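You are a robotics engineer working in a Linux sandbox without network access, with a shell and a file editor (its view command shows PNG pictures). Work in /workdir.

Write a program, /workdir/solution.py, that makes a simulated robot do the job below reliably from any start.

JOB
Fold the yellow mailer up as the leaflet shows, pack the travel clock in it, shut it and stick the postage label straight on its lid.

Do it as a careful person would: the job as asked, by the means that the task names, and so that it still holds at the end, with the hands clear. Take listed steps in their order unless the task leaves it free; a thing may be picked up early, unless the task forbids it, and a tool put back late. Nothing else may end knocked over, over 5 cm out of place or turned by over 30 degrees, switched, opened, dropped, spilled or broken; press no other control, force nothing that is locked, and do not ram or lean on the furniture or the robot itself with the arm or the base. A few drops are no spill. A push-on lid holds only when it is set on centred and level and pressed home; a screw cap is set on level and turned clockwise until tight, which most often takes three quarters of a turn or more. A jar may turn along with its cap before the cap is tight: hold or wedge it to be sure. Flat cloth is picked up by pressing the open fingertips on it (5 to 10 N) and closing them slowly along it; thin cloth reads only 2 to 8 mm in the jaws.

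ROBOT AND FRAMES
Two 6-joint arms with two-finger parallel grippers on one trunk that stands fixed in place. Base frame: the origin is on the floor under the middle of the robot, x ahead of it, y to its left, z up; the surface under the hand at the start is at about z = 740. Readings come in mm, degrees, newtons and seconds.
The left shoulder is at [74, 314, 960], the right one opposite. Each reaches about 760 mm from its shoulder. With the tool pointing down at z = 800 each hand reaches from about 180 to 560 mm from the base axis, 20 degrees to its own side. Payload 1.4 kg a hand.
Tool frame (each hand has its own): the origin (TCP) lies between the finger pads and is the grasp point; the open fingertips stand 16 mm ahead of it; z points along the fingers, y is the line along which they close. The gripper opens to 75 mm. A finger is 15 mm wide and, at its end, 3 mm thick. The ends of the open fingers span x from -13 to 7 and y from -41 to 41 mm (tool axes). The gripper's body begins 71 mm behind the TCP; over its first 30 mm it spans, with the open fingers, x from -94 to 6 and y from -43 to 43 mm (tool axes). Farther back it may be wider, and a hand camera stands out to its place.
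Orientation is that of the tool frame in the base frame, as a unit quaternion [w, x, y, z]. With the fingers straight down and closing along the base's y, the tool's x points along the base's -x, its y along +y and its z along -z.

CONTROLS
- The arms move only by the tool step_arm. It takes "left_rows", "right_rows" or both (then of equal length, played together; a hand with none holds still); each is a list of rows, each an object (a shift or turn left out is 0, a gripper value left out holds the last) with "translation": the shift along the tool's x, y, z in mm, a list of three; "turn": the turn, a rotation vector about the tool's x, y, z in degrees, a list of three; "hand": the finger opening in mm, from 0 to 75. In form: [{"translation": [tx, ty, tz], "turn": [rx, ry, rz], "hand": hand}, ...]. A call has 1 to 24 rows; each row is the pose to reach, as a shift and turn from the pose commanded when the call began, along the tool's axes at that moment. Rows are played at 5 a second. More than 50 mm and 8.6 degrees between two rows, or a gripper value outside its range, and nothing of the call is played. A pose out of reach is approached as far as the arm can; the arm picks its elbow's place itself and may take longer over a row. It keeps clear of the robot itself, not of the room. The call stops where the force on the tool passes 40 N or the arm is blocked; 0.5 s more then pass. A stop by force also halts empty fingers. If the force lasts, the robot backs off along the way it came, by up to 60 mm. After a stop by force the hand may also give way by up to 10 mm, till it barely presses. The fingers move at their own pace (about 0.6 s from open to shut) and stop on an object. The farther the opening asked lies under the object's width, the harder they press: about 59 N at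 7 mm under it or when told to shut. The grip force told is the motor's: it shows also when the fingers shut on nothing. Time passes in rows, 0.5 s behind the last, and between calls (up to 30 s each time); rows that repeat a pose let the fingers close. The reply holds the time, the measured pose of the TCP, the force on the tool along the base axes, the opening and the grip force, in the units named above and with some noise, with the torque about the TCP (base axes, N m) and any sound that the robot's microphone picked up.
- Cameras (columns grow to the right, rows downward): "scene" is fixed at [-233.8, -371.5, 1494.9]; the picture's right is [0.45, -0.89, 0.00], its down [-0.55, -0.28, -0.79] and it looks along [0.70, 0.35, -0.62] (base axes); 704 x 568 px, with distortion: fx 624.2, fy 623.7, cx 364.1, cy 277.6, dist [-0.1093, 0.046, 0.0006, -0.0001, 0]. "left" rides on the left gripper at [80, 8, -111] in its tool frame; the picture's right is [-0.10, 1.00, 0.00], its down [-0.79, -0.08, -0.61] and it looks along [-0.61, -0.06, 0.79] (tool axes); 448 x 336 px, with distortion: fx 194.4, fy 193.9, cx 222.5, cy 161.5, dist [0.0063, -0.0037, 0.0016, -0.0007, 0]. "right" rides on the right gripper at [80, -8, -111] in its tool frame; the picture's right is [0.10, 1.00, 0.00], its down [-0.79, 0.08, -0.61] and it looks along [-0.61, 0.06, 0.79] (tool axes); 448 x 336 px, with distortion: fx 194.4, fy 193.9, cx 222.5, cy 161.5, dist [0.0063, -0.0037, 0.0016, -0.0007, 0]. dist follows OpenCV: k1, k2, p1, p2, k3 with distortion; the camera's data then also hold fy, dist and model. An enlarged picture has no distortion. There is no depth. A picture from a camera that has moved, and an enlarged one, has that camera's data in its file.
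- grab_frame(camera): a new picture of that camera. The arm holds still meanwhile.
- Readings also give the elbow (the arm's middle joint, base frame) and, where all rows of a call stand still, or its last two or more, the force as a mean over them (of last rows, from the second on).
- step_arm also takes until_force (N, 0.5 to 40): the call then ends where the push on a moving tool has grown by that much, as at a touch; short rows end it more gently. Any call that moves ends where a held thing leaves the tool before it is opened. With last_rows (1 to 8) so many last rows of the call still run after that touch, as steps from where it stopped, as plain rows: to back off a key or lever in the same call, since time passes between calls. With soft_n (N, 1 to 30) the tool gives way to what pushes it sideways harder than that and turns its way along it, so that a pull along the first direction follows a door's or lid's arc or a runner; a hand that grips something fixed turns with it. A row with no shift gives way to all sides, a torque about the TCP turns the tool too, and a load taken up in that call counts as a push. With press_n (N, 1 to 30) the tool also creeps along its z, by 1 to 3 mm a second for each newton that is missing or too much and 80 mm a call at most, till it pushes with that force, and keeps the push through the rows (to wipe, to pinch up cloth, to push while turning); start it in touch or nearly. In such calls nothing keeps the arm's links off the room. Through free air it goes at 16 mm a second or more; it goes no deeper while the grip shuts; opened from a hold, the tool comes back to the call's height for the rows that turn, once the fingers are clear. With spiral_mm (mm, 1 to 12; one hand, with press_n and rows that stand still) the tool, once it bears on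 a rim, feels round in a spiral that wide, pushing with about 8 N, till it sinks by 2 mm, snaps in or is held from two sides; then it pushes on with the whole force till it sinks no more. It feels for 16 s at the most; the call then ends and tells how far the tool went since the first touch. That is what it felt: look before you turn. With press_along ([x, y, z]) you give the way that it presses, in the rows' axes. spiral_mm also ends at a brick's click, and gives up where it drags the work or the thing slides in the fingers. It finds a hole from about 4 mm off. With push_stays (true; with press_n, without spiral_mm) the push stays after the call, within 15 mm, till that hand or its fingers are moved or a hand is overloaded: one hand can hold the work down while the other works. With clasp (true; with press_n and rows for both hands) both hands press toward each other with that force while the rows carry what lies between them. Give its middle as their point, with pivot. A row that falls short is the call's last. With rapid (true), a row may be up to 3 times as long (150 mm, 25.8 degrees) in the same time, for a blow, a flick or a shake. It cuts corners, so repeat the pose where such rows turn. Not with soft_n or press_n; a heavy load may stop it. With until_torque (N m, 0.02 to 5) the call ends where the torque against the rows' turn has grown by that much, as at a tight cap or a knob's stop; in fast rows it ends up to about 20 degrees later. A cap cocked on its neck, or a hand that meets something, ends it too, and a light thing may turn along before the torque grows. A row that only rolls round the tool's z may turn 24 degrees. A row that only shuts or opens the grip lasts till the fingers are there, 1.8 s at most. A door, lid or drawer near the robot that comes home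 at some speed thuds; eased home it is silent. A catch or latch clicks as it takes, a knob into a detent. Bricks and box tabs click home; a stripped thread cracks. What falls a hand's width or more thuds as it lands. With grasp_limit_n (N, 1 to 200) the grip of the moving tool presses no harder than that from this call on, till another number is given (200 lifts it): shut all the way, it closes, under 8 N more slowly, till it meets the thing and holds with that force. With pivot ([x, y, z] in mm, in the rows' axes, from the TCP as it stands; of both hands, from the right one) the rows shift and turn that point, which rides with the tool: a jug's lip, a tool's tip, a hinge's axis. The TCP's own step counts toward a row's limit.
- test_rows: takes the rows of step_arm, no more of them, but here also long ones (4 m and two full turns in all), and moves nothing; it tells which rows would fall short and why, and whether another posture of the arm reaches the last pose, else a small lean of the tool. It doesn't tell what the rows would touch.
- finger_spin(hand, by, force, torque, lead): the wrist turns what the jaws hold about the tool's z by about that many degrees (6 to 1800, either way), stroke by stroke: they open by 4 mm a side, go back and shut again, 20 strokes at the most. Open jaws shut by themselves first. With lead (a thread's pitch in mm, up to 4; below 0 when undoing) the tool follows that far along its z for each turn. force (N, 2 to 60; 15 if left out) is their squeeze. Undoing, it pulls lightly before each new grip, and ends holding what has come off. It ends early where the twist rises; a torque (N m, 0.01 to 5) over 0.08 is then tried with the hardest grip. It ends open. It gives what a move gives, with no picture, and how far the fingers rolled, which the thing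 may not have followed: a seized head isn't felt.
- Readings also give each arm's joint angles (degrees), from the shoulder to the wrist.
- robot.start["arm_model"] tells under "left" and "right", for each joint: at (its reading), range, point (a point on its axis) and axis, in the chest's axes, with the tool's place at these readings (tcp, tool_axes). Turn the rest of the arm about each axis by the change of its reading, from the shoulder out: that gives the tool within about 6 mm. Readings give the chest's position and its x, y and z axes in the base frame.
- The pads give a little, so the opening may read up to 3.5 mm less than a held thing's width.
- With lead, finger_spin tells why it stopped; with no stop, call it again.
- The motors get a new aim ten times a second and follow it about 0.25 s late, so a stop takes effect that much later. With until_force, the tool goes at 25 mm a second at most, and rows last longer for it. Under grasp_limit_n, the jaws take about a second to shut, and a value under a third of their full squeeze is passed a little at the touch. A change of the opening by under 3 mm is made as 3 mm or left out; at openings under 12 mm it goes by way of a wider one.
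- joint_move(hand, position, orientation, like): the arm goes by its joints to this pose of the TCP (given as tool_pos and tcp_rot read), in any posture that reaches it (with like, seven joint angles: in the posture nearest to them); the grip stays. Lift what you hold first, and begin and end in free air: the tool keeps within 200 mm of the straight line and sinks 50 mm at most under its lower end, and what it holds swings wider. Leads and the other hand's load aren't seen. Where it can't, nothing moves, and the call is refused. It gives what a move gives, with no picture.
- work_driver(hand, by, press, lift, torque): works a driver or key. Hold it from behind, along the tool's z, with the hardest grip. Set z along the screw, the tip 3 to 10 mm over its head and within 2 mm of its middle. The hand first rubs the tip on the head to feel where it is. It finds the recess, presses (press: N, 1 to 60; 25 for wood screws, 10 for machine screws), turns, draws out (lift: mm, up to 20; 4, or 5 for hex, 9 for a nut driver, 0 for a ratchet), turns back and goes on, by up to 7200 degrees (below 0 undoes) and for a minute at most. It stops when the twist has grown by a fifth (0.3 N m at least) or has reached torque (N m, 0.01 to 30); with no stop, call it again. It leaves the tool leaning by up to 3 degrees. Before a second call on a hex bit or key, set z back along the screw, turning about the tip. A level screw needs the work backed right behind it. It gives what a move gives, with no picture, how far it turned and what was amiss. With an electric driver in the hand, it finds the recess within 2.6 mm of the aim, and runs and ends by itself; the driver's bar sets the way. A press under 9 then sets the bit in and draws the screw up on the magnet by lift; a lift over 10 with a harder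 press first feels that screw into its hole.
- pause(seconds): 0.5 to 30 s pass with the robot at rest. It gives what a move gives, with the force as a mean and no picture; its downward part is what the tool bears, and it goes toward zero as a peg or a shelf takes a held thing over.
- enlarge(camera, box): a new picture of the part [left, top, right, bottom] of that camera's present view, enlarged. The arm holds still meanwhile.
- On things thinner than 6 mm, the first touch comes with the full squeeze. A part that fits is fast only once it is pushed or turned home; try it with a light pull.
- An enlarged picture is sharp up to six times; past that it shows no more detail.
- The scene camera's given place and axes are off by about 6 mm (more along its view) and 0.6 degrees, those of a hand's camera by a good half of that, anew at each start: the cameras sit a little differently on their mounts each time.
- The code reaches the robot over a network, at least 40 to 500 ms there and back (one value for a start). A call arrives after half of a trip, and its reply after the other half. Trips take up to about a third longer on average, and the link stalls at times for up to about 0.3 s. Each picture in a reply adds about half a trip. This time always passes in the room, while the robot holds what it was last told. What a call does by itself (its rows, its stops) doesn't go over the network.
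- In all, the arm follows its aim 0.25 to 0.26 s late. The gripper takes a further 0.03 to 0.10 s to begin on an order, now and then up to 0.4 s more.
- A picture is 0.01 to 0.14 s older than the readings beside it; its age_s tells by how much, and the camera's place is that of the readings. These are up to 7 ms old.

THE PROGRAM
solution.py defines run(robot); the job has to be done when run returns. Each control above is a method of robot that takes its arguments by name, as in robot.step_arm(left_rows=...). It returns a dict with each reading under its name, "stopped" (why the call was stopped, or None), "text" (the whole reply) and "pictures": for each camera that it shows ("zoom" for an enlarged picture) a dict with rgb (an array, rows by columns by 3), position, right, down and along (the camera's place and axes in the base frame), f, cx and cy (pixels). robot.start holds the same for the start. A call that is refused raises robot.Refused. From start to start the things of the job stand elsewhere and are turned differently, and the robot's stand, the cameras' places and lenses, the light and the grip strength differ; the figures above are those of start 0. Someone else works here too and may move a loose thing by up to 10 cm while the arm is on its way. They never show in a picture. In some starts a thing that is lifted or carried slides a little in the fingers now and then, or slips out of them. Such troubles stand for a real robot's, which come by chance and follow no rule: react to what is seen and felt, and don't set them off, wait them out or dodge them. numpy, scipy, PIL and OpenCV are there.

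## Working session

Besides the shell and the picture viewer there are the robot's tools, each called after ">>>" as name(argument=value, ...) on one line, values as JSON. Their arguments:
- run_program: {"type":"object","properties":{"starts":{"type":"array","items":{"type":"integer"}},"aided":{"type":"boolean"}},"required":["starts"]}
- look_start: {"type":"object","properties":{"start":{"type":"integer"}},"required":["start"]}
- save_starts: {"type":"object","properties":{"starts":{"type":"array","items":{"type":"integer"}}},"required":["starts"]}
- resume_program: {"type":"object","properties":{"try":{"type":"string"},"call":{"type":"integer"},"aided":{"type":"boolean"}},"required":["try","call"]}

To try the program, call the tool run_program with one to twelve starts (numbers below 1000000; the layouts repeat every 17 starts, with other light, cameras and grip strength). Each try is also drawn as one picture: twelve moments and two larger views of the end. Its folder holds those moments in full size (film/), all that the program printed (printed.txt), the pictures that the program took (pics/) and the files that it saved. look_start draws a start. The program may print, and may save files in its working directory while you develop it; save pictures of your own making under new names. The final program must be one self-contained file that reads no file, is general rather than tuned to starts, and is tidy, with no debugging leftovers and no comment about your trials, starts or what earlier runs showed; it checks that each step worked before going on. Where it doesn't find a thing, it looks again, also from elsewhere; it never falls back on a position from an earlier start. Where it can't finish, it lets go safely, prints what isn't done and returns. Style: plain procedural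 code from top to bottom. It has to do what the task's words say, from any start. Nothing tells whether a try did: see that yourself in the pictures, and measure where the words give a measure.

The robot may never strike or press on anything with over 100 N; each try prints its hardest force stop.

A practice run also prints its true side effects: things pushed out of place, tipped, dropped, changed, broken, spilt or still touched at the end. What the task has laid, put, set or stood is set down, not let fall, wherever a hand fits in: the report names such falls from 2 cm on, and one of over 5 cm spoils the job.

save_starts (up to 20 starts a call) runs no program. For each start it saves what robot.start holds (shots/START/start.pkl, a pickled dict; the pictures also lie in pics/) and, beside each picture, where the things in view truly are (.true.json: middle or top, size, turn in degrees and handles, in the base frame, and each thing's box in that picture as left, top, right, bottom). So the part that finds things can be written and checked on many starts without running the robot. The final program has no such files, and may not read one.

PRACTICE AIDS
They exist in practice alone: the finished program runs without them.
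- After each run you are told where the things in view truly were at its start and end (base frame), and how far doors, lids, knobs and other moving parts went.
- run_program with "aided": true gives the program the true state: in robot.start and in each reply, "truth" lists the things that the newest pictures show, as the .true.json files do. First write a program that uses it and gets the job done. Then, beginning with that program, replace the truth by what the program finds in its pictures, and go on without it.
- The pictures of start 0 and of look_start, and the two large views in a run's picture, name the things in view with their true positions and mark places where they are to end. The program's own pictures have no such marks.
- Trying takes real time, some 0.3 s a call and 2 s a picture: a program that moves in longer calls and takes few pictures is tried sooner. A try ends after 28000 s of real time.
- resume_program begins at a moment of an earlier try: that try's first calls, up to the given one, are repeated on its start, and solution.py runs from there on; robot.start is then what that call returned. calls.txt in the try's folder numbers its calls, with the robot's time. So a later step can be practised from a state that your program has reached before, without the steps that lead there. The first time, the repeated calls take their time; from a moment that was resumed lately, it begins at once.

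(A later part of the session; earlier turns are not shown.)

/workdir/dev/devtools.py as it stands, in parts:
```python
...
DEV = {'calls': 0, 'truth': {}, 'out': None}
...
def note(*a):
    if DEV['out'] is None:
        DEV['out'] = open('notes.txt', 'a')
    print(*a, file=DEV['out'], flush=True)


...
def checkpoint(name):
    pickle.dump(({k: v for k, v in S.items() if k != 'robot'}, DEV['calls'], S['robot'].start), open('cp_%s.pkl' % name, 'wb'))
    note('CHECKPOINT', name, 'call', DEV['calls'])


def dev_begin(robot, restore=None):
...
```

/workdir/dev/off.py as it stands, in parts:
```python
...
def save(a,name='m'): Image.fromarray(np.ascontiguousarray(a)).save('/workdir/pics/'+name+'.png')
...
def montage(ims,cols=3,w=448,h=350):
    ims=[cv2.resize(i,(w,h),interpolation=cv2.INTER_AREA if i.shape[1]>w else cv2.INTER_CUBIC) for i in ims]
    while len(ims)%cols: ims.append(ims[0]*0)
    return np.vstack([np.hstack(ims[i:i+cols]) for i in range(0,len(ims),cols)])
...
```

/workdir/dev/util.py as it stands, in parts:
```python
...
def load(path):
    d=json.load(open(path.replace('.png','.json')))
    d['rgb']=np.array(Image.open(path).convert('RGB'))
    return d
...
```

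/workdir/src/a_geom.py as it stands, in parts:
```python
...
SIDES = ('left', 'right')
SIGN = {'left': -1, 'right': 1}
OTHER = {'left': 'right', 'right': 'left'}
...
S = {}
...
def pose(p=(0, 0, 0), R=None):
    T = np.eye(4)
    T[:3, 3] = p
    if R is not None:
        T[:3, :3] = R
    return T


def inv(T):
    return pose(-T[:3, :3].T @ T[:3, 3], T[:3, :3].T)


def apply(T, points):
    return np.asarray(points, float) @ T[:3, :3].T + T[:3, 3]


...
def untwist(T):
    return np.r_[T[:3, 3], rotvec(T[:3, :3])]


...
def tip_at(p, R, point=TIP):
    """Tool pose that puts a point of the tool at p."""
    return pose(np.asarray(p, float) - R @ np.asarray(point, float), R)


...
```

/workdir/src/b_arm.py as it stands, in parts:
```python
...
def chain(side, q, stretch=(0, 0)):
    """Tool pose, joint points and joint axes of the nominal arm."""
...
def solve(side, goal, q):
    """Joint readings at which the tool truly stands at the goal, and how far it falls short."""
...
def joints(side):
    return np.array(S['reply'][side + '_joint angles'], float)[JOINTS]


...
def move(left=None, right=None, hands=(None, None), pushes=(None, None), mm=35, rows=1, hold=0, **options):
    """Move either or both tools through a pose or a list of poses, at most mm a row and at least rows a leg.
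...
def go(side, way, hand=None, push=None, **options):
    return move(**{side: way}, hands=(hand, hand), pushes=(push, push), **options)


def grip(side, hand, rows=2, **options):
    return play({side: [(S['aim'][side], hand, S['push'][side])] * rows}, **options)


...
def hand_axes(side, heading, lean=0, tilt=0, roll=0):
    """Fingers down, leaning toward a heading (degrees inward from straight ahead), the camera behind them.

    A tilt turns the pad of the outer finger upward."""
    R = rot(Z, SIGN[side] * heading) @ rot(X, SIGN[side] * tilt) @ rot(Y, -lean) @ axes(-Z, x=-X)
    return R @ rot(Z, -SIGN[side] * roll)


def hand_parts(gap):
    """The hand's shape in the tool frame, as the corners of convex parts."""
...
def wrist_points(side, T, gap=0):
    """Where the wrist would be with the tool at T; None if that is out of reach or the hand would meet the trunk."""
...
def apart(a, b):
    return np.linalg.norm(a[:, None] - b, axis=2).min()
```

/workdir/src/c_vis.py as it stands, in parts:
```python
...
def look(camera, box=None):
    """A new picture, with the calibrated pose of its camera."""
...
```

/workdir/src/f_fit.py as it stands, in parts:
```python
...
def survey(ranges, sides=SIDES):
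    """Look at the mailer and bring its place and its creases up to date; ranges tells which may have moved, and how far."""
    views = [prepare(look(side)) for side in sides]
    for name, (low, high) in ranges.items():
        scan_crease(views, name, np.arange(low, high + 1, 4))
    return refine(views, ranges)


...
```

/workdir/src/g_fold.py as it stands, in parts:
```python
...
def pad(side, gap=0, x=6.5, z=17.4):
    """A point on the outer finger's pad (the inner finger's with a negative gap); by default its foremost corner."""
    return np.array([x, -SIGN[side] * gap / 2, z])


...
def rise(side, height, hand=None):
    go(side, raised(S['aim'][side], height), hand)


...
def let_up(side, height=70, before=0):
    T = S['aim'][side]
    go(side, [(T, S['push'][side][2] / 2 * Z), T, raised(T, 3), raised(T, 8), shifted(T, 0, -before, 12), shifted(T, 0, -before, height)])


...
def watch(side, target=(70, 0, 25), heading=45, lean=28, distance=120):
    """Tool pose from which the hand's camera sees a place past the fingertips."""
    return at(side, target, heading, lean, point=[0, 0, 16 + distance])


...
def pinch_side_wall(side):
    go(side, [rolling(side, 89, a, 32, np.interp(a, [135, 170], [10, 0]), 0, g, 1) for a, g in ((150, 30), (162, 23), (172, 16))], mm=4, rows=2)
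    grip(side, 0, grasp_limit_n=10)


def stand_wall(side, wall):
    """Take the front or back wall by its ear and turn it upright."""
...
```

>>> resume_program(try="045_start8", call=174, aided=true)

```text
start 8: the program crashed; ended at 326 s after 3 calls; force stops 0; side effects: lp mailer right side is still touched; lp mailer right inner is still touched; picture: runs/046_start8/film.png
truly, at the start (base frame, mm): yellow mailer middle [394.0, 2.0, 741.0], turned -104.0 degrees; travel clock middle [454.0, 381.0, 752.0], turned -168.0 degrees; yellow mailer inside top [398.0, 1.0, 743.0], turned -104.0 degrees; postage label middle [493.0, -245.0, 815.0], turned -107.0 degrees; yellow mailer right inner wall middle [353.0, -159.0, 741.0], turned to 0.0 degrees (shut 90.0, open 0.0); yellow mailer right wall top middle [360.0, -134.0, 741.0], turned to 0.0 degrees (shut 90.0, open 0.0); yellow mailer right front ear middle [296.0, -84.0, 741.0], turned to -0.0 degrees (shut 90.0, open 0.0); yellow mailer right outer wall middle [367.0, -107.0, 741.0], turned to -0.0 degrees (shut 90.0, open 0.0); yellow mailer right back ear middle [440.0, -120.0, 741.0], turned to 0.0 degrees (shut 90.0, open 0.0); yellow mailer front wall middle [321.0, 20.0, 741.0], turned to 0.0 degrees (shut 90.0, open 0.0); yellow mailer back wall middle [467.0, -17.0, 741.0], turned to -0.0 degrees (shut 90.0, open 0.0); yellow mailer right lid wing middle [517.0, -126.0, 741.0], turned to 0.0 degrees (shut 90.0, open 0.0); label feeder middle [532.0, -257.0, 777.0], turned -107.0 degrees; yellow mailer lid middle [539.0, -35.0, 741.0], turned to -0.0 degrees (shut 90.0, open 0.0); yellow mailer left front ear middle [348.0, 124.0, 741.0], turned to -0.0 degrees (shut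 90.0, open 0.0); yellow mailer left outer wall middle [422.0, 111.0, 741.0], turned to -0.0 degrees (shut 90.0, open 0.0)
truly, at the end (base frame, mm): yellow mailer middle [357.0, 63.0, 741.0], turned -92.0 degrees; travel clock middle [454.0, 381.0, 752.0], turned -168.0 degrees; yellow mailer inside top [361.0, 63.0, 743.0], turned -92.0 degrees; postage label middle [493.0, -245.0, 815.0], turned -107.0 degrees; yellow mailer right wall top middle [355.0, -23.0, 792.0], turned to 53.1 degrees (shut 90.0, open 0.0); yellow mailer right inner wall middle [355.0, -14.0, 771.0], turned to 110.6 degrees (shut 90.0, open 0.0); yellow mailer right outer wall middle [355.0, -26.0, 766.0], turned to 89.4 degrees (shut 90.0, open 0.0); yellow mailer right back ear middle [389.0, -23.0, 768.0], turned to 89.3 degrees (shut 90.0, open 0.0); yellow mailer right front ear middle [320.0, -21.0, 768.0], turned to 89.3 degrees (shut 90.0, open 0.0); yellow mailer left front ear middle [325.0, 155.0, 768.0], turned to 74.2 degrees (shut 90.0, open 0.0); yellow mailer front wall middle [301.0, 65.0, 765.0], turned to 78.3 degrees (shut 90.0, open 0.0); yellow mailer left back ear middle [395.0, 152.0, 768.0], turned to 75.1 degrees (shut 90.0, open 0.0); yellow mailer right lid wing middle [420.0, -33.0, 839.0], turned to 1.4 degrees (shut 90.0, open 0.0); yellow mailer lid middle [423.0, 61.0, 838.0], turned to 6.7 degrees (shut 90.0, open 0.0); yellow mailer back wall middle [414.0, 61.0, 765.0], turned to 78.2 degrees (shut 90.0, open 0.0); yellow mailer left lid wing middle [425.0, 155.0, 840.0], turned to 4.7 degrees (shut 90.0, open 0.0)
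truly, parts that move: yellow mailer right inner wall turns from 90 (shut) to 0 (open) degrees: 0 at the start, 0 to 110.6 on the way, 110.6 at the end; yellow mailer right wall top turns from 90 (shut) to 0 (open) degrees: 0 at the start, 0 to 66.9 on the way, 53.1 at the end; yellow mailer right front ear turns from 90 (shut) to 0 (open) degrees: -0 at the start, -1.1 to 141.4 on the way, 89.3 at the end; yellow mailer right outer wall turns from 90 (shut) to 0 (open) degrees: -0 at the start, -0 to 90.4 on the way, 89.4 at the end; yellow mailer right back ear turns from 90 (shut) to 0 (open) degrees: 0 at the start, -0.9 to 139 on the way, 89.3 at the end; yellow mailer front wall turns from 90 (shut) to 0 (open) degrees: 0 at the start, 0 to 80.6 on the way, 78.3 at the end; yellow mailer back wall turns from 90 (shut) to 0 (open) degrees: -0 at the start, -0 to 79.9 on the way, 78.2 at the end; yellow mailer right lid wing turns from 90 (shut) to 0 (open) degrees: 0 at the start, 0 to 1.5 on the way, 1.4 at the end
stopped
```

```bash
cd /workdir && ./nt; ./show - all 0-300 3 600
```

```text
runs/046_start8
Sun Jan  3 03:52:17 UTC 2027
#175 t322 L(-48 -17 0) e(-3 -5 -3) f(0 0 -19) o29.6 R(81 3 28) e(-1 3 7) f(-2 2 -4) o17.1  M 356 57 741 y-92 t0 | F=78 B=77 lfe=74 lbe=75 ro=89 rt=55 ri=106 rfe=90 rbe=90 
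#176 t323  | ri=108 
#177 t326 L(-45 -10 62) e(0 2 -11) f(-5 -3 10) o29.6 R(76 4 28) e(-6 4 7) f(-1 1 -3) o15.7  M 357 63 741 y-92 t0 | L=7 lw=5 rt=53 ri=111 !hands=8 left hand out of reach, approached as far as the arm c
stoppedTraceback (most recent call last):
  File "/workdir/./show", line 14, in <module>
    save(montage(ims,cols,w,w*3//4))
         ~~~~~~~^^^^^^^^^^^^^^^^^^^
  File "/workdir/dev/off.py", line 20, in montage
    return np.vstack([np.hstack(ims[i:i+cols]) for i in range(0,len(ims),cols)])
           ~~~~~~~~~^^^^^^^^^^^^^^^^^^^^^^^^^^^^^^^^^^^^^^^^^^^^^^^^^^^^^^^^^^^^
    return _nx.concatenate(arrs, 0, dtype=dtype, casting=casting)
           ~~~~~~~~~~~~~~~^^^^^^^^^^^^^^^^^^^^^^^^^^^^^^^^^^^^^^^
ValueError: need at least one array to concatenate
```

```bash
cd /workdir && cat > dev/x.py <<'E'
def off():
    go('left',S['aim']['left']); grip('left',30); rise('left',20)
def press():
    T=S['aim']['right']
    for f in (10,24):
        go('right',(T,-f*Z),rows=3)
    go('right',T,rows=2)
def run(robot):
    dev_begin(robot,('045_start8','roll'))
    DEV['strict']=1
    DEV['point']={'right':pad('right',0),'left':pad('left',0)}
    S['angles'].update({'right outer':86,'right top':67,'right inner':60,'right front ear':90,'right back ear':90,'front':77,'back':77,'lid':7})
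    let_up('left',52)
    go('left',watch('left',(95,0,25),35),75)
    survey({},['left'])
    stand_wall('left','front'); look('left'); off()
    stand_wall('left','back'); look('left')
    pinch_side_wall('right')
    grip('right',0,grasp_limit_n=25)
    checkpoint('pinch')
    press()
    off()
    stand_wall('left','front')
    checkpoint('stood')
    press()
    look('right')
    grip('right',30)
    look('right'); look('left')
E
./dry | grep -v ':r\|lfe' ; ./mk
```

```text
run:13 let_up:44 !l:floor=1
run:16 stand_wall:248 !lslab=160
run:23 stand_wall:248 !lslab=160
seconds 41.6
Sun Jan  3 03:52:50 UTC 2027
```

>>> resume_program(try="045_start8", call=174, aided=true)

```text
start 8: the program crashed; ended at 345 s after 19 calls; force stops 0; side effects: lp mailer left back ear is still touched; lp mailer right side is still touched; lp mailer right inner is still touched; lp mailer lid is still touched; picture: runs/047_start8/film.png
truly, at the start (base frame, mm): yellow mailer middle [394.0, 2.0, 741.0], turned -104.0 degrees; travel clock middle [454.0, 381.0, 752.0], turned -168.0 degrees; yellow mailer inside top [398.0, 1.0, 743.0], turned -104.0 degrees; postage label middle [493.0, -245.0, 815.0], turned -107.0 degrees; yellow mailer right inner wall middle [353.0, -159.0, 741.0], turned to 0.0 degrees (shut 90.0, open 0.0); yellow mailer right wall top middle [360.0, -134.0, 741.0], turned to 0.0 degrees (shut 90.0, open 0.0); yellow mailer right front ear middle [296.0, -84.0, 741.0], turned to -0.0 degrees (shut 90.0, open 0.0); yellow mailer right outer wall middle [367.0, -107.0, 741.0], turned to -0.0 degrees (shut 90.0, open 0.0); yellow mailer right back ear middle [440.0, -120.0, 741.0], turned to 0.0 degrees (shut 90.0, open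 0.0); yellow mailer front wall middle [321.0, 20.0, 741.0], turned to 0.0 degrees (shut 90.0, open 0.0); yellow mailer back wall middle [467.0, -17.0, 741.0], turned to -0.0 degrees (shut 90.0, open 0.0); yellow mailer right lid wing middle [517.0, -126.0, 741.0], turned to 0.0 degrees (shut 90.0, open 0.0); label feeder middle [532.0, -257.0, 777.0], turned -107.0 degrees; yellow mailer lid middle [539.0, -35.0, 741.0], turned to -0.0 degrees (shut 90.0, open 0.0); yellow mailer left front ear middle [348.0, 124.0, 741.0], turned to -0.0 degrees (shut 90.0, open 0.0); yellow mailer left outer wall middle [422.0, 111.0, 741.0], turned to -0.0 degrees (shut 90.0, open 0.0)
truly, at the end (base frame, mm): yellow mailer middle [356.0, 58.0, 741.0], turned -92.0 degrees; travel clock middle [454.0, 381.0, 752.0], turned -168.0 degrees; postage label middle [493.0, -245.0, 815.0], turned -107.0 degrees; yellow mailer right wall top middle [352.0, -26.0, 791.0], turned to 68.2 degrees (shut 90.0, open 0.0); yellow mailer right inner wall middle [352.0, -24.0, 769.0], turned to 111.8 degrees (shut 90.0, open 0.0); yellow mailer right outer wall middle [352.0, -30.0, 766.0], turned to 90.5 degrees (shut 90.0, open 0.0); yellow mailer left back ear middle [388.0, 142.0, 764.0], turned to 90.2 degrees (shut 90.0, open 0.0); yellow mailer left front ear middle [325.0, 152.0, 767.0], turned to 70.5 degrees (shut 90.0, open 0.0); yellow mailer right front ear middle [319.0, -25.0, 767.0], turned to 90.0 degrees (shut 90.0, open 0.0); yellow mailer left outer wall middle [360.0, 171.0, 742.0], turned to 0.5 degrees (shut 90.0, open 0.0); yellow mailer left wall top middle [361.0, 198.0, 742.0], turned to -0.1 degrees (shut 90.0, open 0.0); yellow mailer right lid wing middle [400.0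, -38.0, 841.0], turned to 1.4 degrees (shut 90.0, open 0.0); yellow mailer left lid wing middle [407.0, 150.0, 841.0], turned to 4.7 degrees (shut 90.0, open 0.0); yellow mailer left inner wall middle [362.0, 224.0, 742.0], turned to 0.1 degrees (shut 90.0, open 0.0); yellow mailer back wall middle [407.0, 56.0, 766.0], turned to 90.7 degrees (shut 90.0, open 0.0); yellow mailer front wall middle [301.0, 60.0, 765.0], turned to 81.4 degrees (shut 90.0, open 0.0)
truly, parts that move: yellow mailer right inner wall turns from 90 (shut) to 0 (open) degrees: 0 at the start, 0 to 111.8 on the way, 111.8 at the end; yellow mailer right wall top turns from 90 (shut) to 0 (open) degrees: 0 at the start, 0 to 71.9 on the way, 68.2 at the end; yellow mailer right front ear turns from 90 (shut) to 0 (open) degrees: -0 at the start, -0 to 91.3 on the way, 90 at the end; yellow mailer right outer wall turns from 90 (shut) to 0 (open) degrees: -0 at the start, -0 to 90.5 on the way, 90.5 at the end; yellow mailer right back ear turns from 90 (shut) to 0 (open) degrees: 0 at the start, 0 to 88.3 on the way, 88.3 at the end; yellow mailer front wall turns from 90 (shut) to 0 (open) degrees: 0 at the start, 0 to 91.4 on the way, 81.4 at the end; yellow mailer back wall turns from 90 (shut) to 0 (open) degrees: -0 at the start, -0 to 90.7 on the way, 90.7 at the end; yellow mailer right lid wing turns from 90 (shut) to 0 (open) degrees: 0 at the start, 0 to 1.4 on the way, 1.4 at the end
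stopped
```

```bash
cd /workdir && ./nt; ./show - all 0-300 3 600
```

```text
runs/047_start8
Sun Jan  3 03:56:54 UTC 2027
#175 t322 L(-45 -10 56) e(0 2 1) f(0 0 0) o29.6 R(73 2 31) e(-3 2 3) f(1 0 -2) o39.7  M 356 57 741 y-92 t0 | F=77 B=76 L=7 lfe=74 lbe=75 lw=5 ro=86 rt=67 ri=58 rfe=88 rbe=88 
#176 t324 L(-130 -52 126) e(0 -2 -1) f(0 0 0) o75.1  |  
  fit 0.92/177 d(-0.2 0.2 -0.6) F=77/77 B=77/76 L=7/7 lfe=73/74 lbe=76/75 lw=8/5 ro=87/86 rt=67/67 ri=60/58 rfe=90/88 rbe=90/ rw=2/1
#178 t326 L(-91 -22 23) e(-2 -2 -1) f(0 0 0) o33.6  |  !lslab=161
#179 t327 L(-88 -22 23) e(-3 -2 -1) f(0 1 0) o2.0  M 356 57 742 y-93 t0 | lfe=89 !lslab=161
#180 t330 L(-87 -21 13) e(-2 -5 -3) f(0 0 -7) o2.0  M 355 56 741 y-92 t0 | F=91 !lslab=161
#182 t331 L(-87 -19 14) e(-2 -4 -2) f(0 1 0) o2.0  M 355 56 742 y-92 t0 |  
#183 t332 L(-86 -18 15) e(-1 -2 -1) f(0 1 0) o30.2  M 355 56 741 y-92 t0 | F=82 lfe=74 
#184 t333 L(-85 -14 38) e(0 2 2) f(0 1 -1) o30.2  | F=80 lfe=76 
#185 t334 L(-88 11 25) e(1 -2 -1) f(0 0 1) o34.2  | lfe=74 
#186 t335 L(-86 10 25) e(-1 -3 -2) f(0 0 0) o2.0  M 356 56 742 y-93 t0 | lbe=90 
#187 t338 L(-85 3 12) e(0 -5 -4) f(-1 0 -7) o2.0  M 355 56 742 y-92 t0 | B=90 lfe=71 
#189 t340 R(82 2 27) e(0 2 6) f(-2 1 -3) o15.1  M 355 58 741 y-92 t0 | ro=90 rt=72 ri=96 rfe=91 
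#190 t342 R(83 2 27) e(1 2 6) f(-2 1 -4) o10.4  | rt=69 ri=108 
#191 t343 L(-87 3 12) e(-2 -5 -4) f(0 -1 -6) o2.0 R(83 2 27) e(1 2 6) f(-2 1 -4) o8.7  M 356 58 741 y-92 t0 | ri=112 
CHECKPOINT pinch call 191
#192 t344 R(85 1 25) e(3 1 4) f(-1 1 -13) o8.7  | F=81 
#193 t345 R(85 0 24) e(2 0 3) f(-1 1 -27) o8.7  |   right hand out of reach, approached as far as the arm can: row 1 (row 1: the arm would meet the robot's body; short by 10.0 mm and 2.0 degrees)
stopped
```

```bash
cd /workdir && cat > dev/x.py <<'E'
def off():
    go('left',S['aim']['left']); grip('left',30); rise('left',20)
def press():
    T=S['aim']['right']
    for f in (8,16):
        go('right',(T,-f*Z),rows=3)
    go('right',T,rows=2)
def run(robot):
    dev_begin(robot,('047_start8','pinch'))
    DEV['point']={'right':pad('right',0),'left':pad('left',0)}
    S['angles']['front']=80
    off()
    stand_wall('left','front')
    checkpoint('stood')
    press()
    grip('right',0,grasp_limit_n=8)
    press()
    look('right')
    grip('right',13); grip('right',20); grip('right',30)
    look('right'); look('left')
E
./dry | grep -v ':r\|lfe' ; ./mk
```

```text
seconds 21.6
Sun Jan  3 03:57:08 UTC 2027
```

>>> resume_program(try="047_start8", call=191, aided=true)

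```text
start 8: the program ran to its end; ended at 359 s after 19 calls; force stops 0; side effects: lp mailer is still touched; lp mailer left back ear is still touched; lp mailer right inner is still touched; lp mailer left front ear is still touched; picture: runs/048_start8/film.png
truly, at the start (base frame, mm): yellow mailer middle [394.0, 2.0, 741.0], turned -104.0 degrees; travel clock middle [454.0, 381.0, 752.0], turned -168.0 degrees; yellow mailer inside top [398.0, 1.0, 743.0], turned -104.0 degrees; postage label middle [493.0, -245.0, 815.0], turned -107.0 degrees; yellow mailer right inner wall middle [353.0, -159.0, 741.0], turned to 0.0 degrees (shut 90.0, open 0.0); yellow mailer right wall top middle [360.0, -134.0, 741.0], turned to 0.0 degrees (shut 90.0, open 0.0); yellow mailer right front ear middle [296.0, -84.0, 741.0], turned to -0.0 degrees (shut 90.0, open 0.0); yellow mailer right outer wall middle [367.0, -107.0, 741.0], turned to -0.0 degrees (shut 90.0, open 0.0); yellow mailer right back ear middle [440.0, -120.0, 741.0], turned to 0.0 degrees (shut 90.0, open 0.0); yellow mailer front wall middle [321.0, 20.0, 741.0], turned to 0.0 degrees (shut 90.0, open 0.0); yellow mailer back wall middle [467.0, -17.0, 741.0], turned to -0.0 degrees (shut 90.0, open 0.0); yellow mailer right lid wing middle [517.0, -126.0, 741.0], turned to 0.0 degrees (shut 90.0, open 0.0); label feeder middle [532.0, -257.0, 777.0], turned -107.0 degrees; yellow mailer lid middle [539.0, -35.0, 741.0], turned to -0.0 degrees (shut 90.0, open 0.0); yellow mailer left front ear middle [348.0, 124.0, 741.0], turned to -0.0 degrees (shut 90.0, open 0.0); yellow mailer left outer wall middle [422.0, 111.0, 741.0], turned to -0.0 degrees (shut 90.0, open 0.0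)
truly, at the end (base frame, mm): yellow mailer middle [354.0, 60.0, 742.0], turned -92.0 degrees; travel clock middle [454.0, 381.0, 752.0], turned -168.0 degrees; postage label middle [493.0, -245.0, 815.0], turned -107.0 degrees; yellow mailer right outer wall middle [350.0, -28.0, 766.0], turned to 90.0 degrees (shut 90.0, open 0.0); yellow mailer right inner wall middle [350.0, -21.0, 769.0], turned to 111.7 degrees (shut 90.0, open 0.0); yellow mailer right front ear middle [317.0, -23.0, 767.0], turned to 89.5 degrees (shut 90.0, open 0.0); yellow mailer right wall top middle [350.0, -25.0, 791.0], turned to 68.0 degrees (shut 90.0, open 0.0); yellow mailer left back ear middle [387.0, 144.0, 765.0], turned to 90.1 degrees (shut 90.0, open 0.0); yellow mailer left front ear middle [320.0, 160.0, 767.0], turned to 52.8 degrees (shut 90.0, open 0.0); yellow mailer left outer wall middle [358.0, 173.0, 742.0], turned to 0.5 degrees (shut 90.0, open 0.0); yellow mailer left wall top middle [359.0, 200.0, 742.0], turned to -0.1 degrees (shut 90.0, open 0.0); yellow mailer left inner wall middle [360.0, 227.0, 742.0], turned to 0.1 degrees (shut 90.0, open 0.0); yellow mailer left lid wing middle [406.0, 152.0, 841.0], turned to 4.7 degrees (shut 90.0, open 0.0); yellow mailer front wall middle [299.0, 63.0, 765.0], turned to 81.7 degrees (shut 90.0, open 0.0); yellow mailer right lid wing middle [400.0, -36.0, 841.0], turned to 1.4 degrees (shut 90.0, open 0.0); yellow mailer back wall middle [406.0, 58.0, 766.0], turned to 88.5 degrees (shut 90.0, open 0.0)
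truly, parts that move: yellow mailer right inner wall turns from 90 (shut) to 0 (open) degrees: 0 at the start, 0 to 113.6 on the way, 111.7 at the end; yellow mailer right wall top turns from 90 (shut) to 0 (open) degrees: 0 at the start, 0 to 71.9 on the way, 68 at the end; yellow mailer right front ear turns from 90 (shut) to 0 (open) degrees: -0 at the start, -0 to 91.3 on the way, 89.5 at the end; yellow mailer right outer wall turns from 90 (shut) to 0 (open) degrees: -0 at the start, -0 to 90.5 on the way, 90 at the end; yellow mailer right back ear turns from 90 (shut) to 0 (open) degrees: 0 at the start, 0 to 90 on the way, 89.5 at the end; yellow mailer front wall turns from 90 (shut) to 0 (open) degrees: 0 at the start, 0 to 91.4 on the way, 81.7 at the end; yellow mailer back wall turns from 90 (shut) to 0 (open) degrees: -0 at the start, -0 to 88.5 on the way, 88.5 at the end; yellow mailer right lid wing turns from 90 (shut) to 0 (open) degrees: 0 at the start, 0 to 1.4 on the way, 1.4 at the end
```

```bash
cd /workdir && ./nt; ./show - all 0-300 3 600
```

```text
runs/048_start8
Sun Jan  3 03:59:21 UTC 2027
#192 t344 L(-88 5 13) e(-3 -3 -3) f(0 0 1) o2.0 R(83 2 27) e(1 2 6) f(-2 1 -4) o8.7  M 356 58 741 y-92 t0 | lfe=70 lbe=90 lw=5 ro=90 rt=68 ri=112 rfe=90 rbe=90  left hand out of reach, approached as f
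STOPPED None row 2 (row 2: the arm would meet the other arm; short by 10.0 mm and 2.0 degrees)
#193 t344 L(-91 0 8) e(-3 -4 -5) f(0 -2 4) o30.2 R(78 3 27) e(-4 3 6) f(-2 1 -3) o8.7  M 355 64 742 y-92 t0 | lfe=51 lbe=77 
#194 t345 L(-93 -2 8) e(-5 -7 -26) f(-2 -25 34) o30.2  | lfe=47  left hand out of reach, approached as far as the arm can: row 1 (row 1: the arm would meet the other arm; short by 25.0 mm and 1.0 degr
STOPPED None row 1 (row 1: the arm would meet the other arm; short by 25.0 mm and 1.0 degrees)
#195 t347 L(-94 -2 7) e(-5 17 -15) f(-1 -34 34) o34.2  | rt=66 ri=113  left hand out of reach, approached as far as the arm can: row 1 (row 1: the arm would meet the other arm; short by 36.0 mm and 3.
STOPPED None row 1 (row 1: the arm would meet the other arm; short by 36.0 mm and 3.0 degrees)
#196 t348 L(-93 -4 8) e(-8 15 -15) f(-1 -32 33) o2.3  | lfe=53 lbe=92  left hand out of reach, approached as far as the arm can: row 1 (row 1: the arm would meet the other arm; short by 9.0 mm and 2.0
STOPPED None row 1 (row 1: the arm would meet the other arm; short by 9.0 mm and 2.0 degrees)
#197 t349 L(-93 -4 8) e(-8 12 -9) f(1 -14 -17) o2.3  |   left hand out of reach, approached as far as the arm can: row 1 (row 1: the arm would meet the other arm; short by 8.0 mm and 3.0 degrees)
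STOPPED None row 1 (row 1: the arm would meet the other arm; short by 8.0 mm and 3.0 degrees)
CHECKPOINT stood call 197
#198 t350 L(-93 -4 8) e(0 0 0) f(0 -2 4) o2.3 R(78 3 27) e(-4 3 6) f(0 1 -11) o8.7  |   right hand out of reach, approached as far as the arm can: row 1 (row 1: the arm would meet the other arm; short
STOPPED None row 1 (row 1: the arm would meet the other arm; short by 15.0 mm and 3.0 degrees)
#199 t350 R(78 3 27) e(-4 3 6) f(-1 1 -19) o8.7  |   right hand out of reach, approached as far as the arm can: row 1 (row 1: the arm would meet the other arm; short by 35.0 mm and 6.0 degrees)
STOPPED None row 1 (row 1: the arm would meet the other arm; short by 35.0 mm and 6.0 degrees)
#200 t351 R(79 3 26) e(-3 3 5) f(0 1 -2) o8.7  |  
#201 t352  |  
#202 t354 R(78 1 24) e(-4 1 4) f(0 1 -10) o9.0  |  
#203 t354 R(78 0 24) e(-4 0 3) f(0 1 -17) o9.0  |   right hand out of reach, approached as far as the arm can: row 2 (row 2: the arm would meet the robot's body; short by 15.0 mm and 3.0 degrees)
STOPPED None row 2 (row 2: the arm would meet the robot's body; short by 15.0 mm and 3.0 degrees)
#204 t355 R(78 0 23) e(-4 0 2) f(0 0 -1) o9.0  |   right hand out of reach, approached as far as the arm can: row 1 (row 1: the arm would meet the robot's body; short by 8.0 mm and 1.0 degrees)
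STOPPED None row 1 (row 1: the arm would meet the robot's body; short by 8.0 mm and 1.0 degrees)
#206 t357 L(-91 -5 7) e(2 -1 0) f(-1 -2 4) o2.0 R(85 -15 3) e(7 -15 -20) f(2 -1 10) o13.0  M 354 60 742 y-92 t0 | F=82 lbe=90 rt=68 ri=112  right hand out of reach, approached as far as the arm can: r
STOPPED None row 1 (row 1: the arm would meet the robot's body; short by 5.0 mm and 1.0 degrees)
#207 t357 R(88 -15 3) e(3 0 0) f(-1 0 -1) o20.0  |   right hand out of reach, approached as far as the arm can: row 1 (row 1: the arm would meet the robot's body; short by 3.0 mm and 1.0 degrees)
STOPPED None row 1 (row 1: the arm would meet the robot's body; short by 3.0 mm and 1.0 degrees)
#208 t358 R(92 -16 3) e(4 -1 0) f(-1 0 -1) o29.9  |  
```

```bash
cd /workdir && ls runs/047_start8/film; python3 - <<'E'
import sys; sys.path.insert(0,'/workdir/dev')
from off import *
st,_,_=pickle.load(open('/workdir/runs/047_start8/cp_pinch.pkl','rb')); S.update(st)
for s in SIDES:
    T,p,a=chain(s,joints(s)); print(joints(s)); print(np.c_[p,a]); print(T[:3,3])
f=sorted(glob.glob('runs/047_start8/film/*'))
ims=[np.array(Image.open(x).convert('RGB')) for x in f[-2:]]
print([i.shape for i in ims]); save(montage(ims,2,800,600))
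E
```

```text
00_316s.png
01_316s.png
02_316s.png
03_333s.png
04_333s.png
05_333s.png
06_333s.png
07_333s.png
08_333s.png
09_345s.png
10_345s.png
11_345s.png
[ 37.3  20.4 148.2 -28.  112.7  24.5]
[[  60.    300.    919.1     0.      0.     -1.  ]
 [  75.91  287.88  960.      0.61    0.8     0.  ]
 [ 149.09  232.08 1207.45    0.61    0.8     0.  ]
 [ 234.46  167.09  979.16    0.61    0.8     0.  ]
 [ 296.08  120.1   947.01    0.61   -0.47    0.63]
 [ 296.48  136.97  896.79   -0.7     0.05    0.71]]
[356.95 133.37 772.5 ]
[ 50.9  30.2 118.2   7.1 117.6  44.3]
[[  60.   -300.    919.1     0.      0.      1.  ]
 [  72.54 -284.44  960.     -0.78    0.63    0.  ]
 [ 156.35 -181.41 1188.21   -0.78    0.63   -0.  ]
 [ 269.52  -42.18 1010.94   -0.78    0.63   -0.  ]
 [ 311.61    9.58  959.96   -0.57   -0.71   -0.41]
 [ 309.75  -18.58  915.13    0.59   -0.01   -0.81]]
[351.73 -19.99 783.51]
[(400, 640, 3), (400, 640, 3)]
```

View /workdir/pics/m.png

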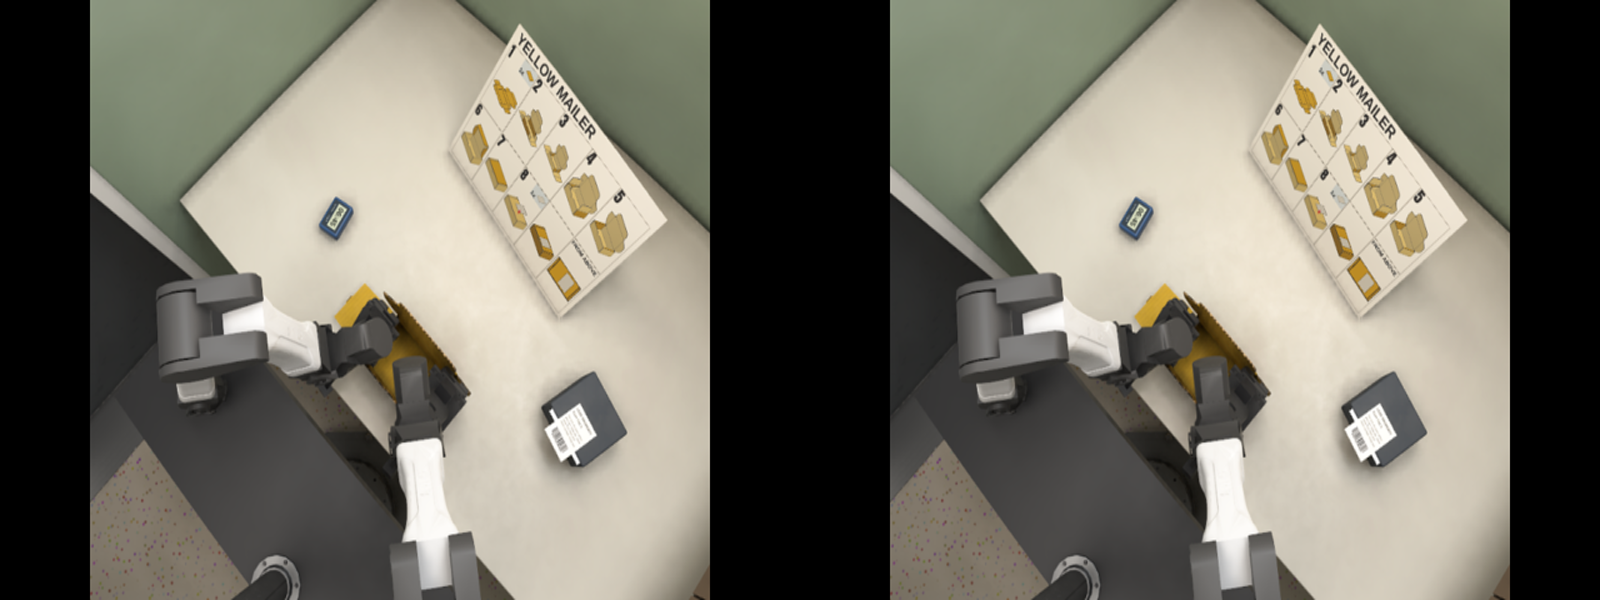

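```bash
cd /workdir && cat > dev/t.py <<'E'
def run(robot):
    dev_begin(robot)
    rs=np.random.RandomState(1); out=[]
    def rows(side,Ts,gap):
        return [{'translation':d[:3].tolist(),'turn':d[3:].tolist(),'hand':gap} for d in (untwist(inv(S['cmd'][side])@T) for T in Ts)]
    def dist(P):
        w=[wrist_points(s,P[s]) for s in SIDES]
        return None if w[0] is None or w[1] is None else apart(*w)
    move(tip_at([350,300,860],hand_axes('left',40,20)),tip_at([350,-250,860],hand_axes('right',40,20)),hands=(20,20))
    t0=time.time()
    while len(out)<260 and time.time()-t0<400:
        R={s:hand_axes(s,rs.choice([0,0,rs.uniform(-20,110),rs.uniform(-20,110)]),rs.uniform(-5,48),rs.uniform(-10,22)) for s in SIDES}
        p={s:np.array([rs.uniform(330,420),rs.uniform(20,70),rs.uniform(765,850)]) for s in SIDES}
        P=lambda d:{s:tip_at(p[s]-SIGN[s]*d/2*Y,R[s]) for s in SIDES}
        d=330
        while d>0 and (dist(P(d)) or 0)>150: d-=20
        if dist(P(d)) is None: continue
        Ts=[P(d+100)]+[P(d-5*k) for k in range(22)]
        try: r=robot.test_rows(**{s+'_rows':rows(s,[T[s] for T in Ts],20.) for s in SIDES})['text']
        except robot.Refused as e: r='REF'+str(e)
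        out.append((Ts,r))
    body=[]
    while len(body)<120 and time.time()-t0<600:
        s=SIDES[len(body)%2]
        R=hand_axes(s,rs.choice([0,rs.uniform(-20,70)]),rs.uniform(0,50),rs.uniform(-10,22))
        T=tip_at([350,-SIGN[s]*rs.uniform(-60,220),rs.uniform(735,810)],R)
        x=apply(T,hand_parts(20).reshape(-1,3))[:,0].min()
        Ts=[{s:pose([200-x-4*k,0,0])@T} for k in range(24)]
        body.append((Ts,robot.test_rows(**{s+'_rows':rows(s,[T[s] for T in Ts],20.)})['text']))
    pickle.dump((out,body,{k:v for k,v in S.items() if k!='robot'}),open('self.pkl','wb'))
    note(len(out),len(body),time.time()-t0)
E
./mk t
```

```text
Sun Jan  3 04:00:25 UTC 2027
```

>>> run_program(starts=[8])

```text
start 8: the program ran to its end; ended at 42 s after 381 calls; force stops 0; side effects: none; picture: runs/049_start8/film.png
truly, at the start (base frame, mm): yellow mailer middle [394.0, 2.0, 741.0], turned -104.0 degrees; travel clock middle [454.0, 381.0, 752.0], turned -168.0 degrees; yellow mailer inside top [398.0, 1.0, 743.0], turned -104.0 degrees; postage label middle [493.0, -245.0, 815.0], turned -107.0 degrees; yellow mailer right inner wall middle [353.0, -159.0, 741.0], turned to 0.0 degrees (shut 90.0, open 0.0); yellow mailer right wall top middle [360.0, -134.0, 741.0], turned to 0.0 degrees (shut 90.0, open 0.0); yellow mailer right front ear middle [296.0, -84.0, 741.0], turned to -0.0 degrees (shut 90.0, open 0.0); yellow mailer right outer wall middle [367.0, -107.0, 741.0], turned to -0.0 degrees (shut 90.0, open 0.0); yellow mailer right back ear middle [440.0, -120.0, 741.0], turned to 0.0 degrees (shut 90.0, open 0.0); yellow mailer front wall middle [321.0, 20.0, 741.0], turned to 0.0 degrees (shut 90.0, open 0.0); yellow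 mailer back wall middle [467.0, -17.0, 741.0], turned to -0.0 degrees (shut 90.0, open 0.0); yellow mailer right lid wing middle [517.0, -126.0, 741.0], turned to 0.0 degrees (shut 90.0, open 0.0); label feeder middle [532.0, -257.0, 777.0], turned -107.0 degrees; yellow mailer lid middle [539.0, -35.0, 741.0], turned to -0.0 degrees (shut 90.0, open 0.0); yellow mailer left front ear middle [348.0, 124.0, 741.0], turned to -0.0 degrees (shut 90.0, open 0.0); yellow mailer left outer wall middle [422.0, 111.0, 741.0], turned to -0.0 degrees (shut 90.0, open 0.0)
truly, at the end (base frame, mm): yellow mailer middle [394.0, 2.0, 741.0], turned -104.0 degrees; travel clock middle [454.0, 381.0, 752.0], turned -168.0 degrees; yellow mailer inside top [398.0, 1.0, 743.0], turned -104.0 degrees; postage label middle [493.0, -245.0, 815.0], turned -107.0 degrees; yellow mailer right inner wall middle [353.0, -159.0, 741.0], turned to 0.0 degrees (shut 90.0, open 0.0); yellow mailer right wall top middle [360.0, -134.0, 741.0], turned to 0.0 degrees (shut 90.0, open 0.0); yellow mailer right outer wall middle [367.0, -107.0, 741.0], turned to -0.0 degrees (shut 90.0, open 0.0); yellow mailer right back ear middle [440.0, -120.0, 741.0], turned to 0.0 degrees (shut 90.0, open 0.0); label feeder middle [532.0, -257.0, 777.0], turned -107.0 degrees; yellow mailer left inner wall middle [435.0, 163.0, 741.0], turned to 0.0 degrees (shut 90.0, open 0.0); yellow mailer right front ear middle [296.0, -84.0, 741.0], turned to -0.0 degrees (shut 90.0, open 0.0); yellow mailer left front ear middle [348.0, 124.0, 741.0], turned to -0.0 degrees (shut 90.0, open 0.0); yellow mailer left wall top middle [428.0, 138.0, 741.0], turned to -0.0 degrees (shut 90.0, open 0.0); yellow mailer left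 outer wall middle [422.0, 111.0, 741.0], turned to -0.0 degrees (shut 90.0, open 0.0); yellow mailer right lid wing middle [517.0, -126.0, 741.0], turned to 0.0 degrees (shut 90.0, open 0.0); letter box door of flat 8 middle [292.0, -496.0, 1007.0], turned to 0.0 degrees (shut 0.0, open 88.0)
truly, parts that move: yellow mailer right inner wall turns from 90 (shut) to 0 (open) degrees: 0 at the start, 0 to 0 on the way, 0 at the end; yellow mailer right wall top turns from 90 (shut) to 0 (open) degrees: 0 at the start, 0 to 0 on the way, 0 at the end; yellow mailer right front ear turns from 90 (shut) to 0 (open) degrees: -0 at the start, -0 to -0 on the way, -0 at the end; yellow mailer right outer wall turns from 90 (shut) to 0 (open) degrees: -0 at the start, -0 to -0 on the way, -0 at the end; yellow mailer right back ear turns from 90 (shut) to 0 (open) degrees: 0 at the start, 0 to 0 on the way, 0 at the end; yellow mailer front wall turns from 90 (shut) to 0 (open) degrees: 0 at the start, 0 to 0 on the way, 0 at the end; yellow mailer back wall turns from 90 (shut) to 0 (open) degrees: -0 at the start, -0 to -0 on the way, -0 at the end; yellow mailer right lid wing turns from 90 (shut) to 0 (open) degrees: 0 at the start, 0 to 0 on the way, 0 at the end
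```

```bash
cd /workdir && ./nt; python3 - <<'E'
import pickle,glob
o,b,_=pickle.load(open(sorted(glob.glob('runs/*'))[-1]+'/self.pkl','rb'))
for x in o[:3]+b[:2]: print(x[1][:500]); print()
E
```

```text
runs/049_start8
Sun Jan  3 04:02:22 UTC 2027
260 120 92.80904483795166
every row is in reach

every row is in reach

every row is in reach

every row is in reach

right hand would fall short: row 14, 15, 16, 17, 18, 19, 20, 21, 22, 23, 24 (row 14: the arm would meet the robot's body; short by 6.0 mm and 0.0 degrees; no clear posture reaches the last pose from here; it does with the tool turned by [-19.0, 21.0, -10.0] degrees about the base axes)
```

```bash
cd /workdir && cat > /tmp/sc.py <<'E'
import sys; sys.path.insert(0,'/workdir/dev')
from off import *
o,b,st=pickle.load(open('/workdir/runs/049_start8/self.pkl','rb')); S.update(st)
import collections
def frames(s,T):
    q=solve(s,T,[45,40,110,20,100,0])[0]; U,p,a=chain(s,q); return U,p,a
D=[]
for Ts,r in o:
    m=re.findall(r'\(row (\d+): ([^;]+);',r)
    k,why=min([(int(a),w) for a,w in m]) if m else (24,'none')
    D.append((Ts,k-1,why))
print(collections.Counter((w,k<=1) for _,k,w in D))
F=[(k,w,[{s:frames(s,T[s]) for s in SIDES} for T in (Ts[max(k-1,0)],Ts[min(k,22)])]) for Ts,k,w in D if k>1 and (w=='none' or 'other' in w)]
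B=[]
for Ts,r in b:
    m=re.findall(r'\(row (\d+): ([^;]+);',r)
    k,why=min([(int(a),w) for a,w in m]) if m else (25,'none')
    s=list(Ts[0])[0]
    if k>1: B.append((why,s,frames(s,Ts[k-2][s])))
pickle.dump((F,B),open('/tmp/F.pkl','wb'))
def feats(s,f):
    U,p,a=f; up=a[4]*np.sign(a[4]@(p[4]-p[5]))
    return {'J4':p[3],'J5':p[4],'J6':p[5],'rail':apply(U,[-44,0,-76]),'cam':apply(U,[80,0,-120]),'tip':U[:3,3]}
R=collections.defaultdict(list)
for k,w,(f,_) in F:
    l,r=feats('left',f['left']),feats('right',f['right'])
    d,n=min((np.linalg.norm(l[a]-r[c]),tuple(sorted((a,c)))) for a in l for c in r)
    R[w[:4],n].append(round(d))
for k in sorted(R): print(k,sorted(R[k]))
E
python3 /tmp/sc.py
```

```text
Counter({('none', False): 256, ('joint 4 at its end (1 is at the shoulder)', False): 3, ('the arm would meet the other arm', False): 1})
('none', ('J4', 'J5')) [30, 32, 35, 45, 45, 52, 55, 56, 57, 59, 61]
('none', ('J5', 'J5')) [23, 26, 27, 29, 30, 30, 30, 31, 36, 37, 38, 38, 38, 38, 39, 39, 40, 40, 41, 41, 41, 42, 43, 45, 46, 46, 46, 47, 48, 48, 49, 49, 51, 52, 54, 57, 58, 65]
('none', ('J5', 'J6')) [25, 34, 37, 38, 39, 40, 41, 42, 42, 43, 44, 44, 47, 48, 48, 48, 48, 48, 50, 51, 51, 51, 51, 52, 54, 54, 55, 55, 56, 56, 57, 59, 62, 66, 67, 70]
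('none', ('J5', 'cam')) [34, 39, 44, 45, 61]
('none', ('J5', 'rail')) [37, 43, 44, 45, 47, 49, 50, 66]
('none', ('J6', 'cam')) [49, 53, 55, 58, 59, 64, 67]
('none', ('J6', 'rail')) [40, 42, 43, 47, 48, 51, 57, 61, 64, 67, 67]
('none', ('cam', 'cam')) [28, 39, 39, 66]
('none', ('cam', 'rail')) [36, 42, 46, 61, 77]
('none', ('cam', 'tip')) [59, 71]
('none', ('rail', 'rail')) [35, 35, 37, 39, 41, 42, 44, 46, 46, 46, 48, 48, 49, 49, 51, 51, 52, 54, 56, 57, 63, 65, 68]
('none', ('rail', 'tip')) [16, 26, 32, 33, 38, 42, 42, 43, 44, 44, 45, 46, 46, 47, 50, 52, 55, 58, 60, 62, 65, 65, 68, 71]
('none', ('tip', 'tip')) [4, 12, 15, 16, 17, 18, 20, 21, 21, 21, 22, 24, 26, 29, 30, 30, 30, 31, 31, 32, 33, 33, 34, 35, 36, 36, 37, 38, 38, 38, 38, 38, 39, 40, 40, 40, 41, 41, 41, 41, 42, 43, 43, 43, 43, 44, 44, 44, 44, 46, 46, 46, 48, 49, 51, 51, 51, 52, 53, 55, 56, 57, 57, 59, 60, 60, 61, 62, 63, 64, 64, 65, 67, 69, 69, 71, 71, 73, 77, 80, 93, 95]
('the ', ('cam', 'tip')) [68]
```

```bash
cd /workdir && cat > dev/t.py <<'E'
def run(robot):
    dev_begin(robot)
    rs=np.random.RandomState(1); out=[]
    def rows(side,Ts,gap):
        return [{'translation':d[:3].tolist(),'turn':d[3:].tolist(),'hand':gap} for d in (untwist(inv(S['cmd'][side])@T) for T in Ts)]
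    def rnd(s): return hand_axes(s,rs.choice([0,0,rs.uniform(-20,110),rs.uniform(-20,110)]),rs.uniform(-5,48),rs.uniform(-10,22))
    home={'left':tip_at([350,330,880],hand_axes('left',40,20)),'right':tip_at([350,-300,880],hand_axes('right',40,20))}
    for a in SIDES:
        move(home['left'],home['right'],hands=(20,20))
        s=OTHER[a]
        for i in range(14):
            p=np.array([rs.uniform(350,420),-SIGN[a]*rs.uniform(0,130),rs.uniform(790,830)])
            A=tip_at(p,rnd(a))
            if wrist_points(a,A) is None: continue
            go(a,A,hold=1); wa=wrist_points(a,A)
            for j in range(11):
                R=rnd(s); c=p+[rs.uniform(-50,50),0,rs.uniform(-40,40)]
                P=lambda d:tip_at(c-SIGN[s]*d*Y,R)
                def dist(d):
                    w=wrist_points(s,P(d)); return 0 if w is None else apart(w,wa)
                d=330
                while d>-50 and dist(d)>150: d-=20
                if dist(d)==0: continue
                Ts=[P(d+100)]+[P(d+10-5*k) for k in range(23)]
                out.append((s,joints(a),Ts,robot.test_rows(**{s+'_rows':rows(s,Ts,20.)})['text']))
    pickle.dump(out,open('self.pkl','wb'))
E
./mk t
```

```text
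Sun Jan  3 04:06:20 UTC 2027
```

>>> run_program(starts=[8], aided=true)

```text
start 8: the program ran to its end; ended at 92 s after 329 calls; force stops 0; side effects: none; picture: runs/050_start8/film.png
truly, at the start (base frame, mm): yellow mailer middle [394.0, 2.0, 741.0], turned -104.0 degrees; travel clock middle [454.0, 381.0, 752.0], turned -168.0 degrees; yellow mailer inside top [398.0, 1.0, 743.0], turned -104.0 degrees; postage label middle [493.0, -245.0, 815.0], turned -107.0 degrees; yellow mailer right inner wall middle [353.0, -159.0, 741.0], turned to 0.0 degrees (shut 90.0, open 0.0); yellow mailer right wall top middle [360.0, -134.0, 741.0], turned to 0.0 degrees (shut 90.0, open 0.0); yellow mailer right front ear middle [296.0, -84.0, 741.0], turned to -0.0 degrees (shut 90.0, open 0.0); yellow mailer right outer wall middle [367.0, -107.0, 741.0], turned to -0.0 degrees (shut 90.0, open 0.0); yellow mailer right back ear middle [440.0, -120.0, 741.0], turned to 0.0 degrees (shut 90.0, open 0.0); yellow mailer front wall middle [321.0, 20.0, 741.0], turned to 0.0 degrees (shut 90.0, open 0.0); yellow mailer back wall middle [467.0, -17.0, 741.0], turned to -0.0 degrees (shut 90.0, open 0.0); yellow mailer right lid wing middle [517.0, -126.0, 741.0], turned to 0.0 degrees (shut 90.0, open 0.0); label feeder middle [532.0, -257.0, 777.0], turned -107.0 degrees; yellow mailer lid middle [539.0, -35.0, 741.0], turned to -0.0 degrees (shut 90.0, open 0.0); yellow mailer left front ear middle [348.0, 124.0, 741.0], turned to -0.0 degrees (shut 90.0, open 0.0); yellow mailer left outer wall middle [422.0, 111.0, 741.0], turned to -0.0 degrees (shut 90.0, open 0.0)
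truly, at the end (base frame, mm): yellow mailer middle [394.0, 2.0, 741.0], turned -104.0 degrees; travel clock middle [454.0, 381.0, 752.0], turned -168.0 degrees; yellow mailer inside top [398.0, 1.0, 743.0], turned -104.0 degrees; postage label middle [493.0, -245.0, 815.0], turned -107.0 degrees; yellow mailer right outer wall middle [367.0, -107.0, 741.0], turned to -0.0 degrees (shut 90.0, open 0.0); yellow mailer right wall top middle [360.0, -134.0, 741.0], turned to 0.0 degrees (shut 90.0, open 0.0); yellow mailer right front ear middle [296.0, -84.0, 741.0], turned to -0.0 degrees (shut 90.0, open 0.0); yellow mailer right back ear middle [440.0, -120.0, 741.0], turned to 0.0 degrees (shut 90.0, open 0.0); yellow mailer right inner wall middle [353.0, -159.0, 741.0], turned to 0.0 degrees (shut 90.0, open 0.0); yellow mailer front wall middle [321.0, 20.0, 741.0], turned to 0.0 degrees (shut 90.0, open 0.0); yellow mailer back wall middle [467.0, -17.0, 741.0], turned to -0.0 degrees (shut 90.0, open 0.0); yellow mailer right lid wing middle [517.0, -126.0, 741.0], turned to 0.0 degrees (shut 90.0, open 0.0); yellow mailer lid middle [539.0, -35.0, 741.0], turned to -0.0 degrees (shut 90.0, open 0.0); yellow mailer left outer wall middle [422.0, 111.0, 741.0], turned to -0.0 degrees (shut 90.0, open 0.0); yellow mailer left front ear middle [348.0, 124.0, 741.0], turned to -0.0 degrees (shut 90.0, open 0.0); yellow mailer left back ear middle [492.0, 88.0, 741.0], turned to 0.0 degrees (shut 90.0, open 0.0)
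truly, parts that move: yellow mailer right inner wall turns from 90 (shut) to 0 (open) degrees: 0 at the start, 0 to 0 on the way, 0 at the end; yellow mailer right wall top turns from 90 (shut) to 0 (open) degrees: 0 at the start, 0 to 0 on the way, 0 at the end; yellow mailer right front ear turns from 90 (shut) to 0 (open) degrees: -0 at the start, -0 to -0 on the way, -0 at the end; yellow mailer right outer wall turns from 90 (shut) to 0 (open) degrees: -0 at the start, -0 to -0 on the way, -0 at the end; yellow mailer right back ear turns from 90 (shut) to 0 (open) degrees: 0 at the start, 0 to 0 on the way, 0 at the end; yellow mailer front wall turns from 90 (shut) to 0 (open) degrees: 0 at the start, 0 to 0 on the way, 0 at the end; yellow mailer back wall turns from 90 (shut) to 0 (open) degrees: -0 at the start, -0 to -0 on the way, -0 at the end; yellow mailer right lid wing turns from 90 (shut) to 0 (open) degrees: 0 at the start, 0 to 0 on the way, 0 at the end
```

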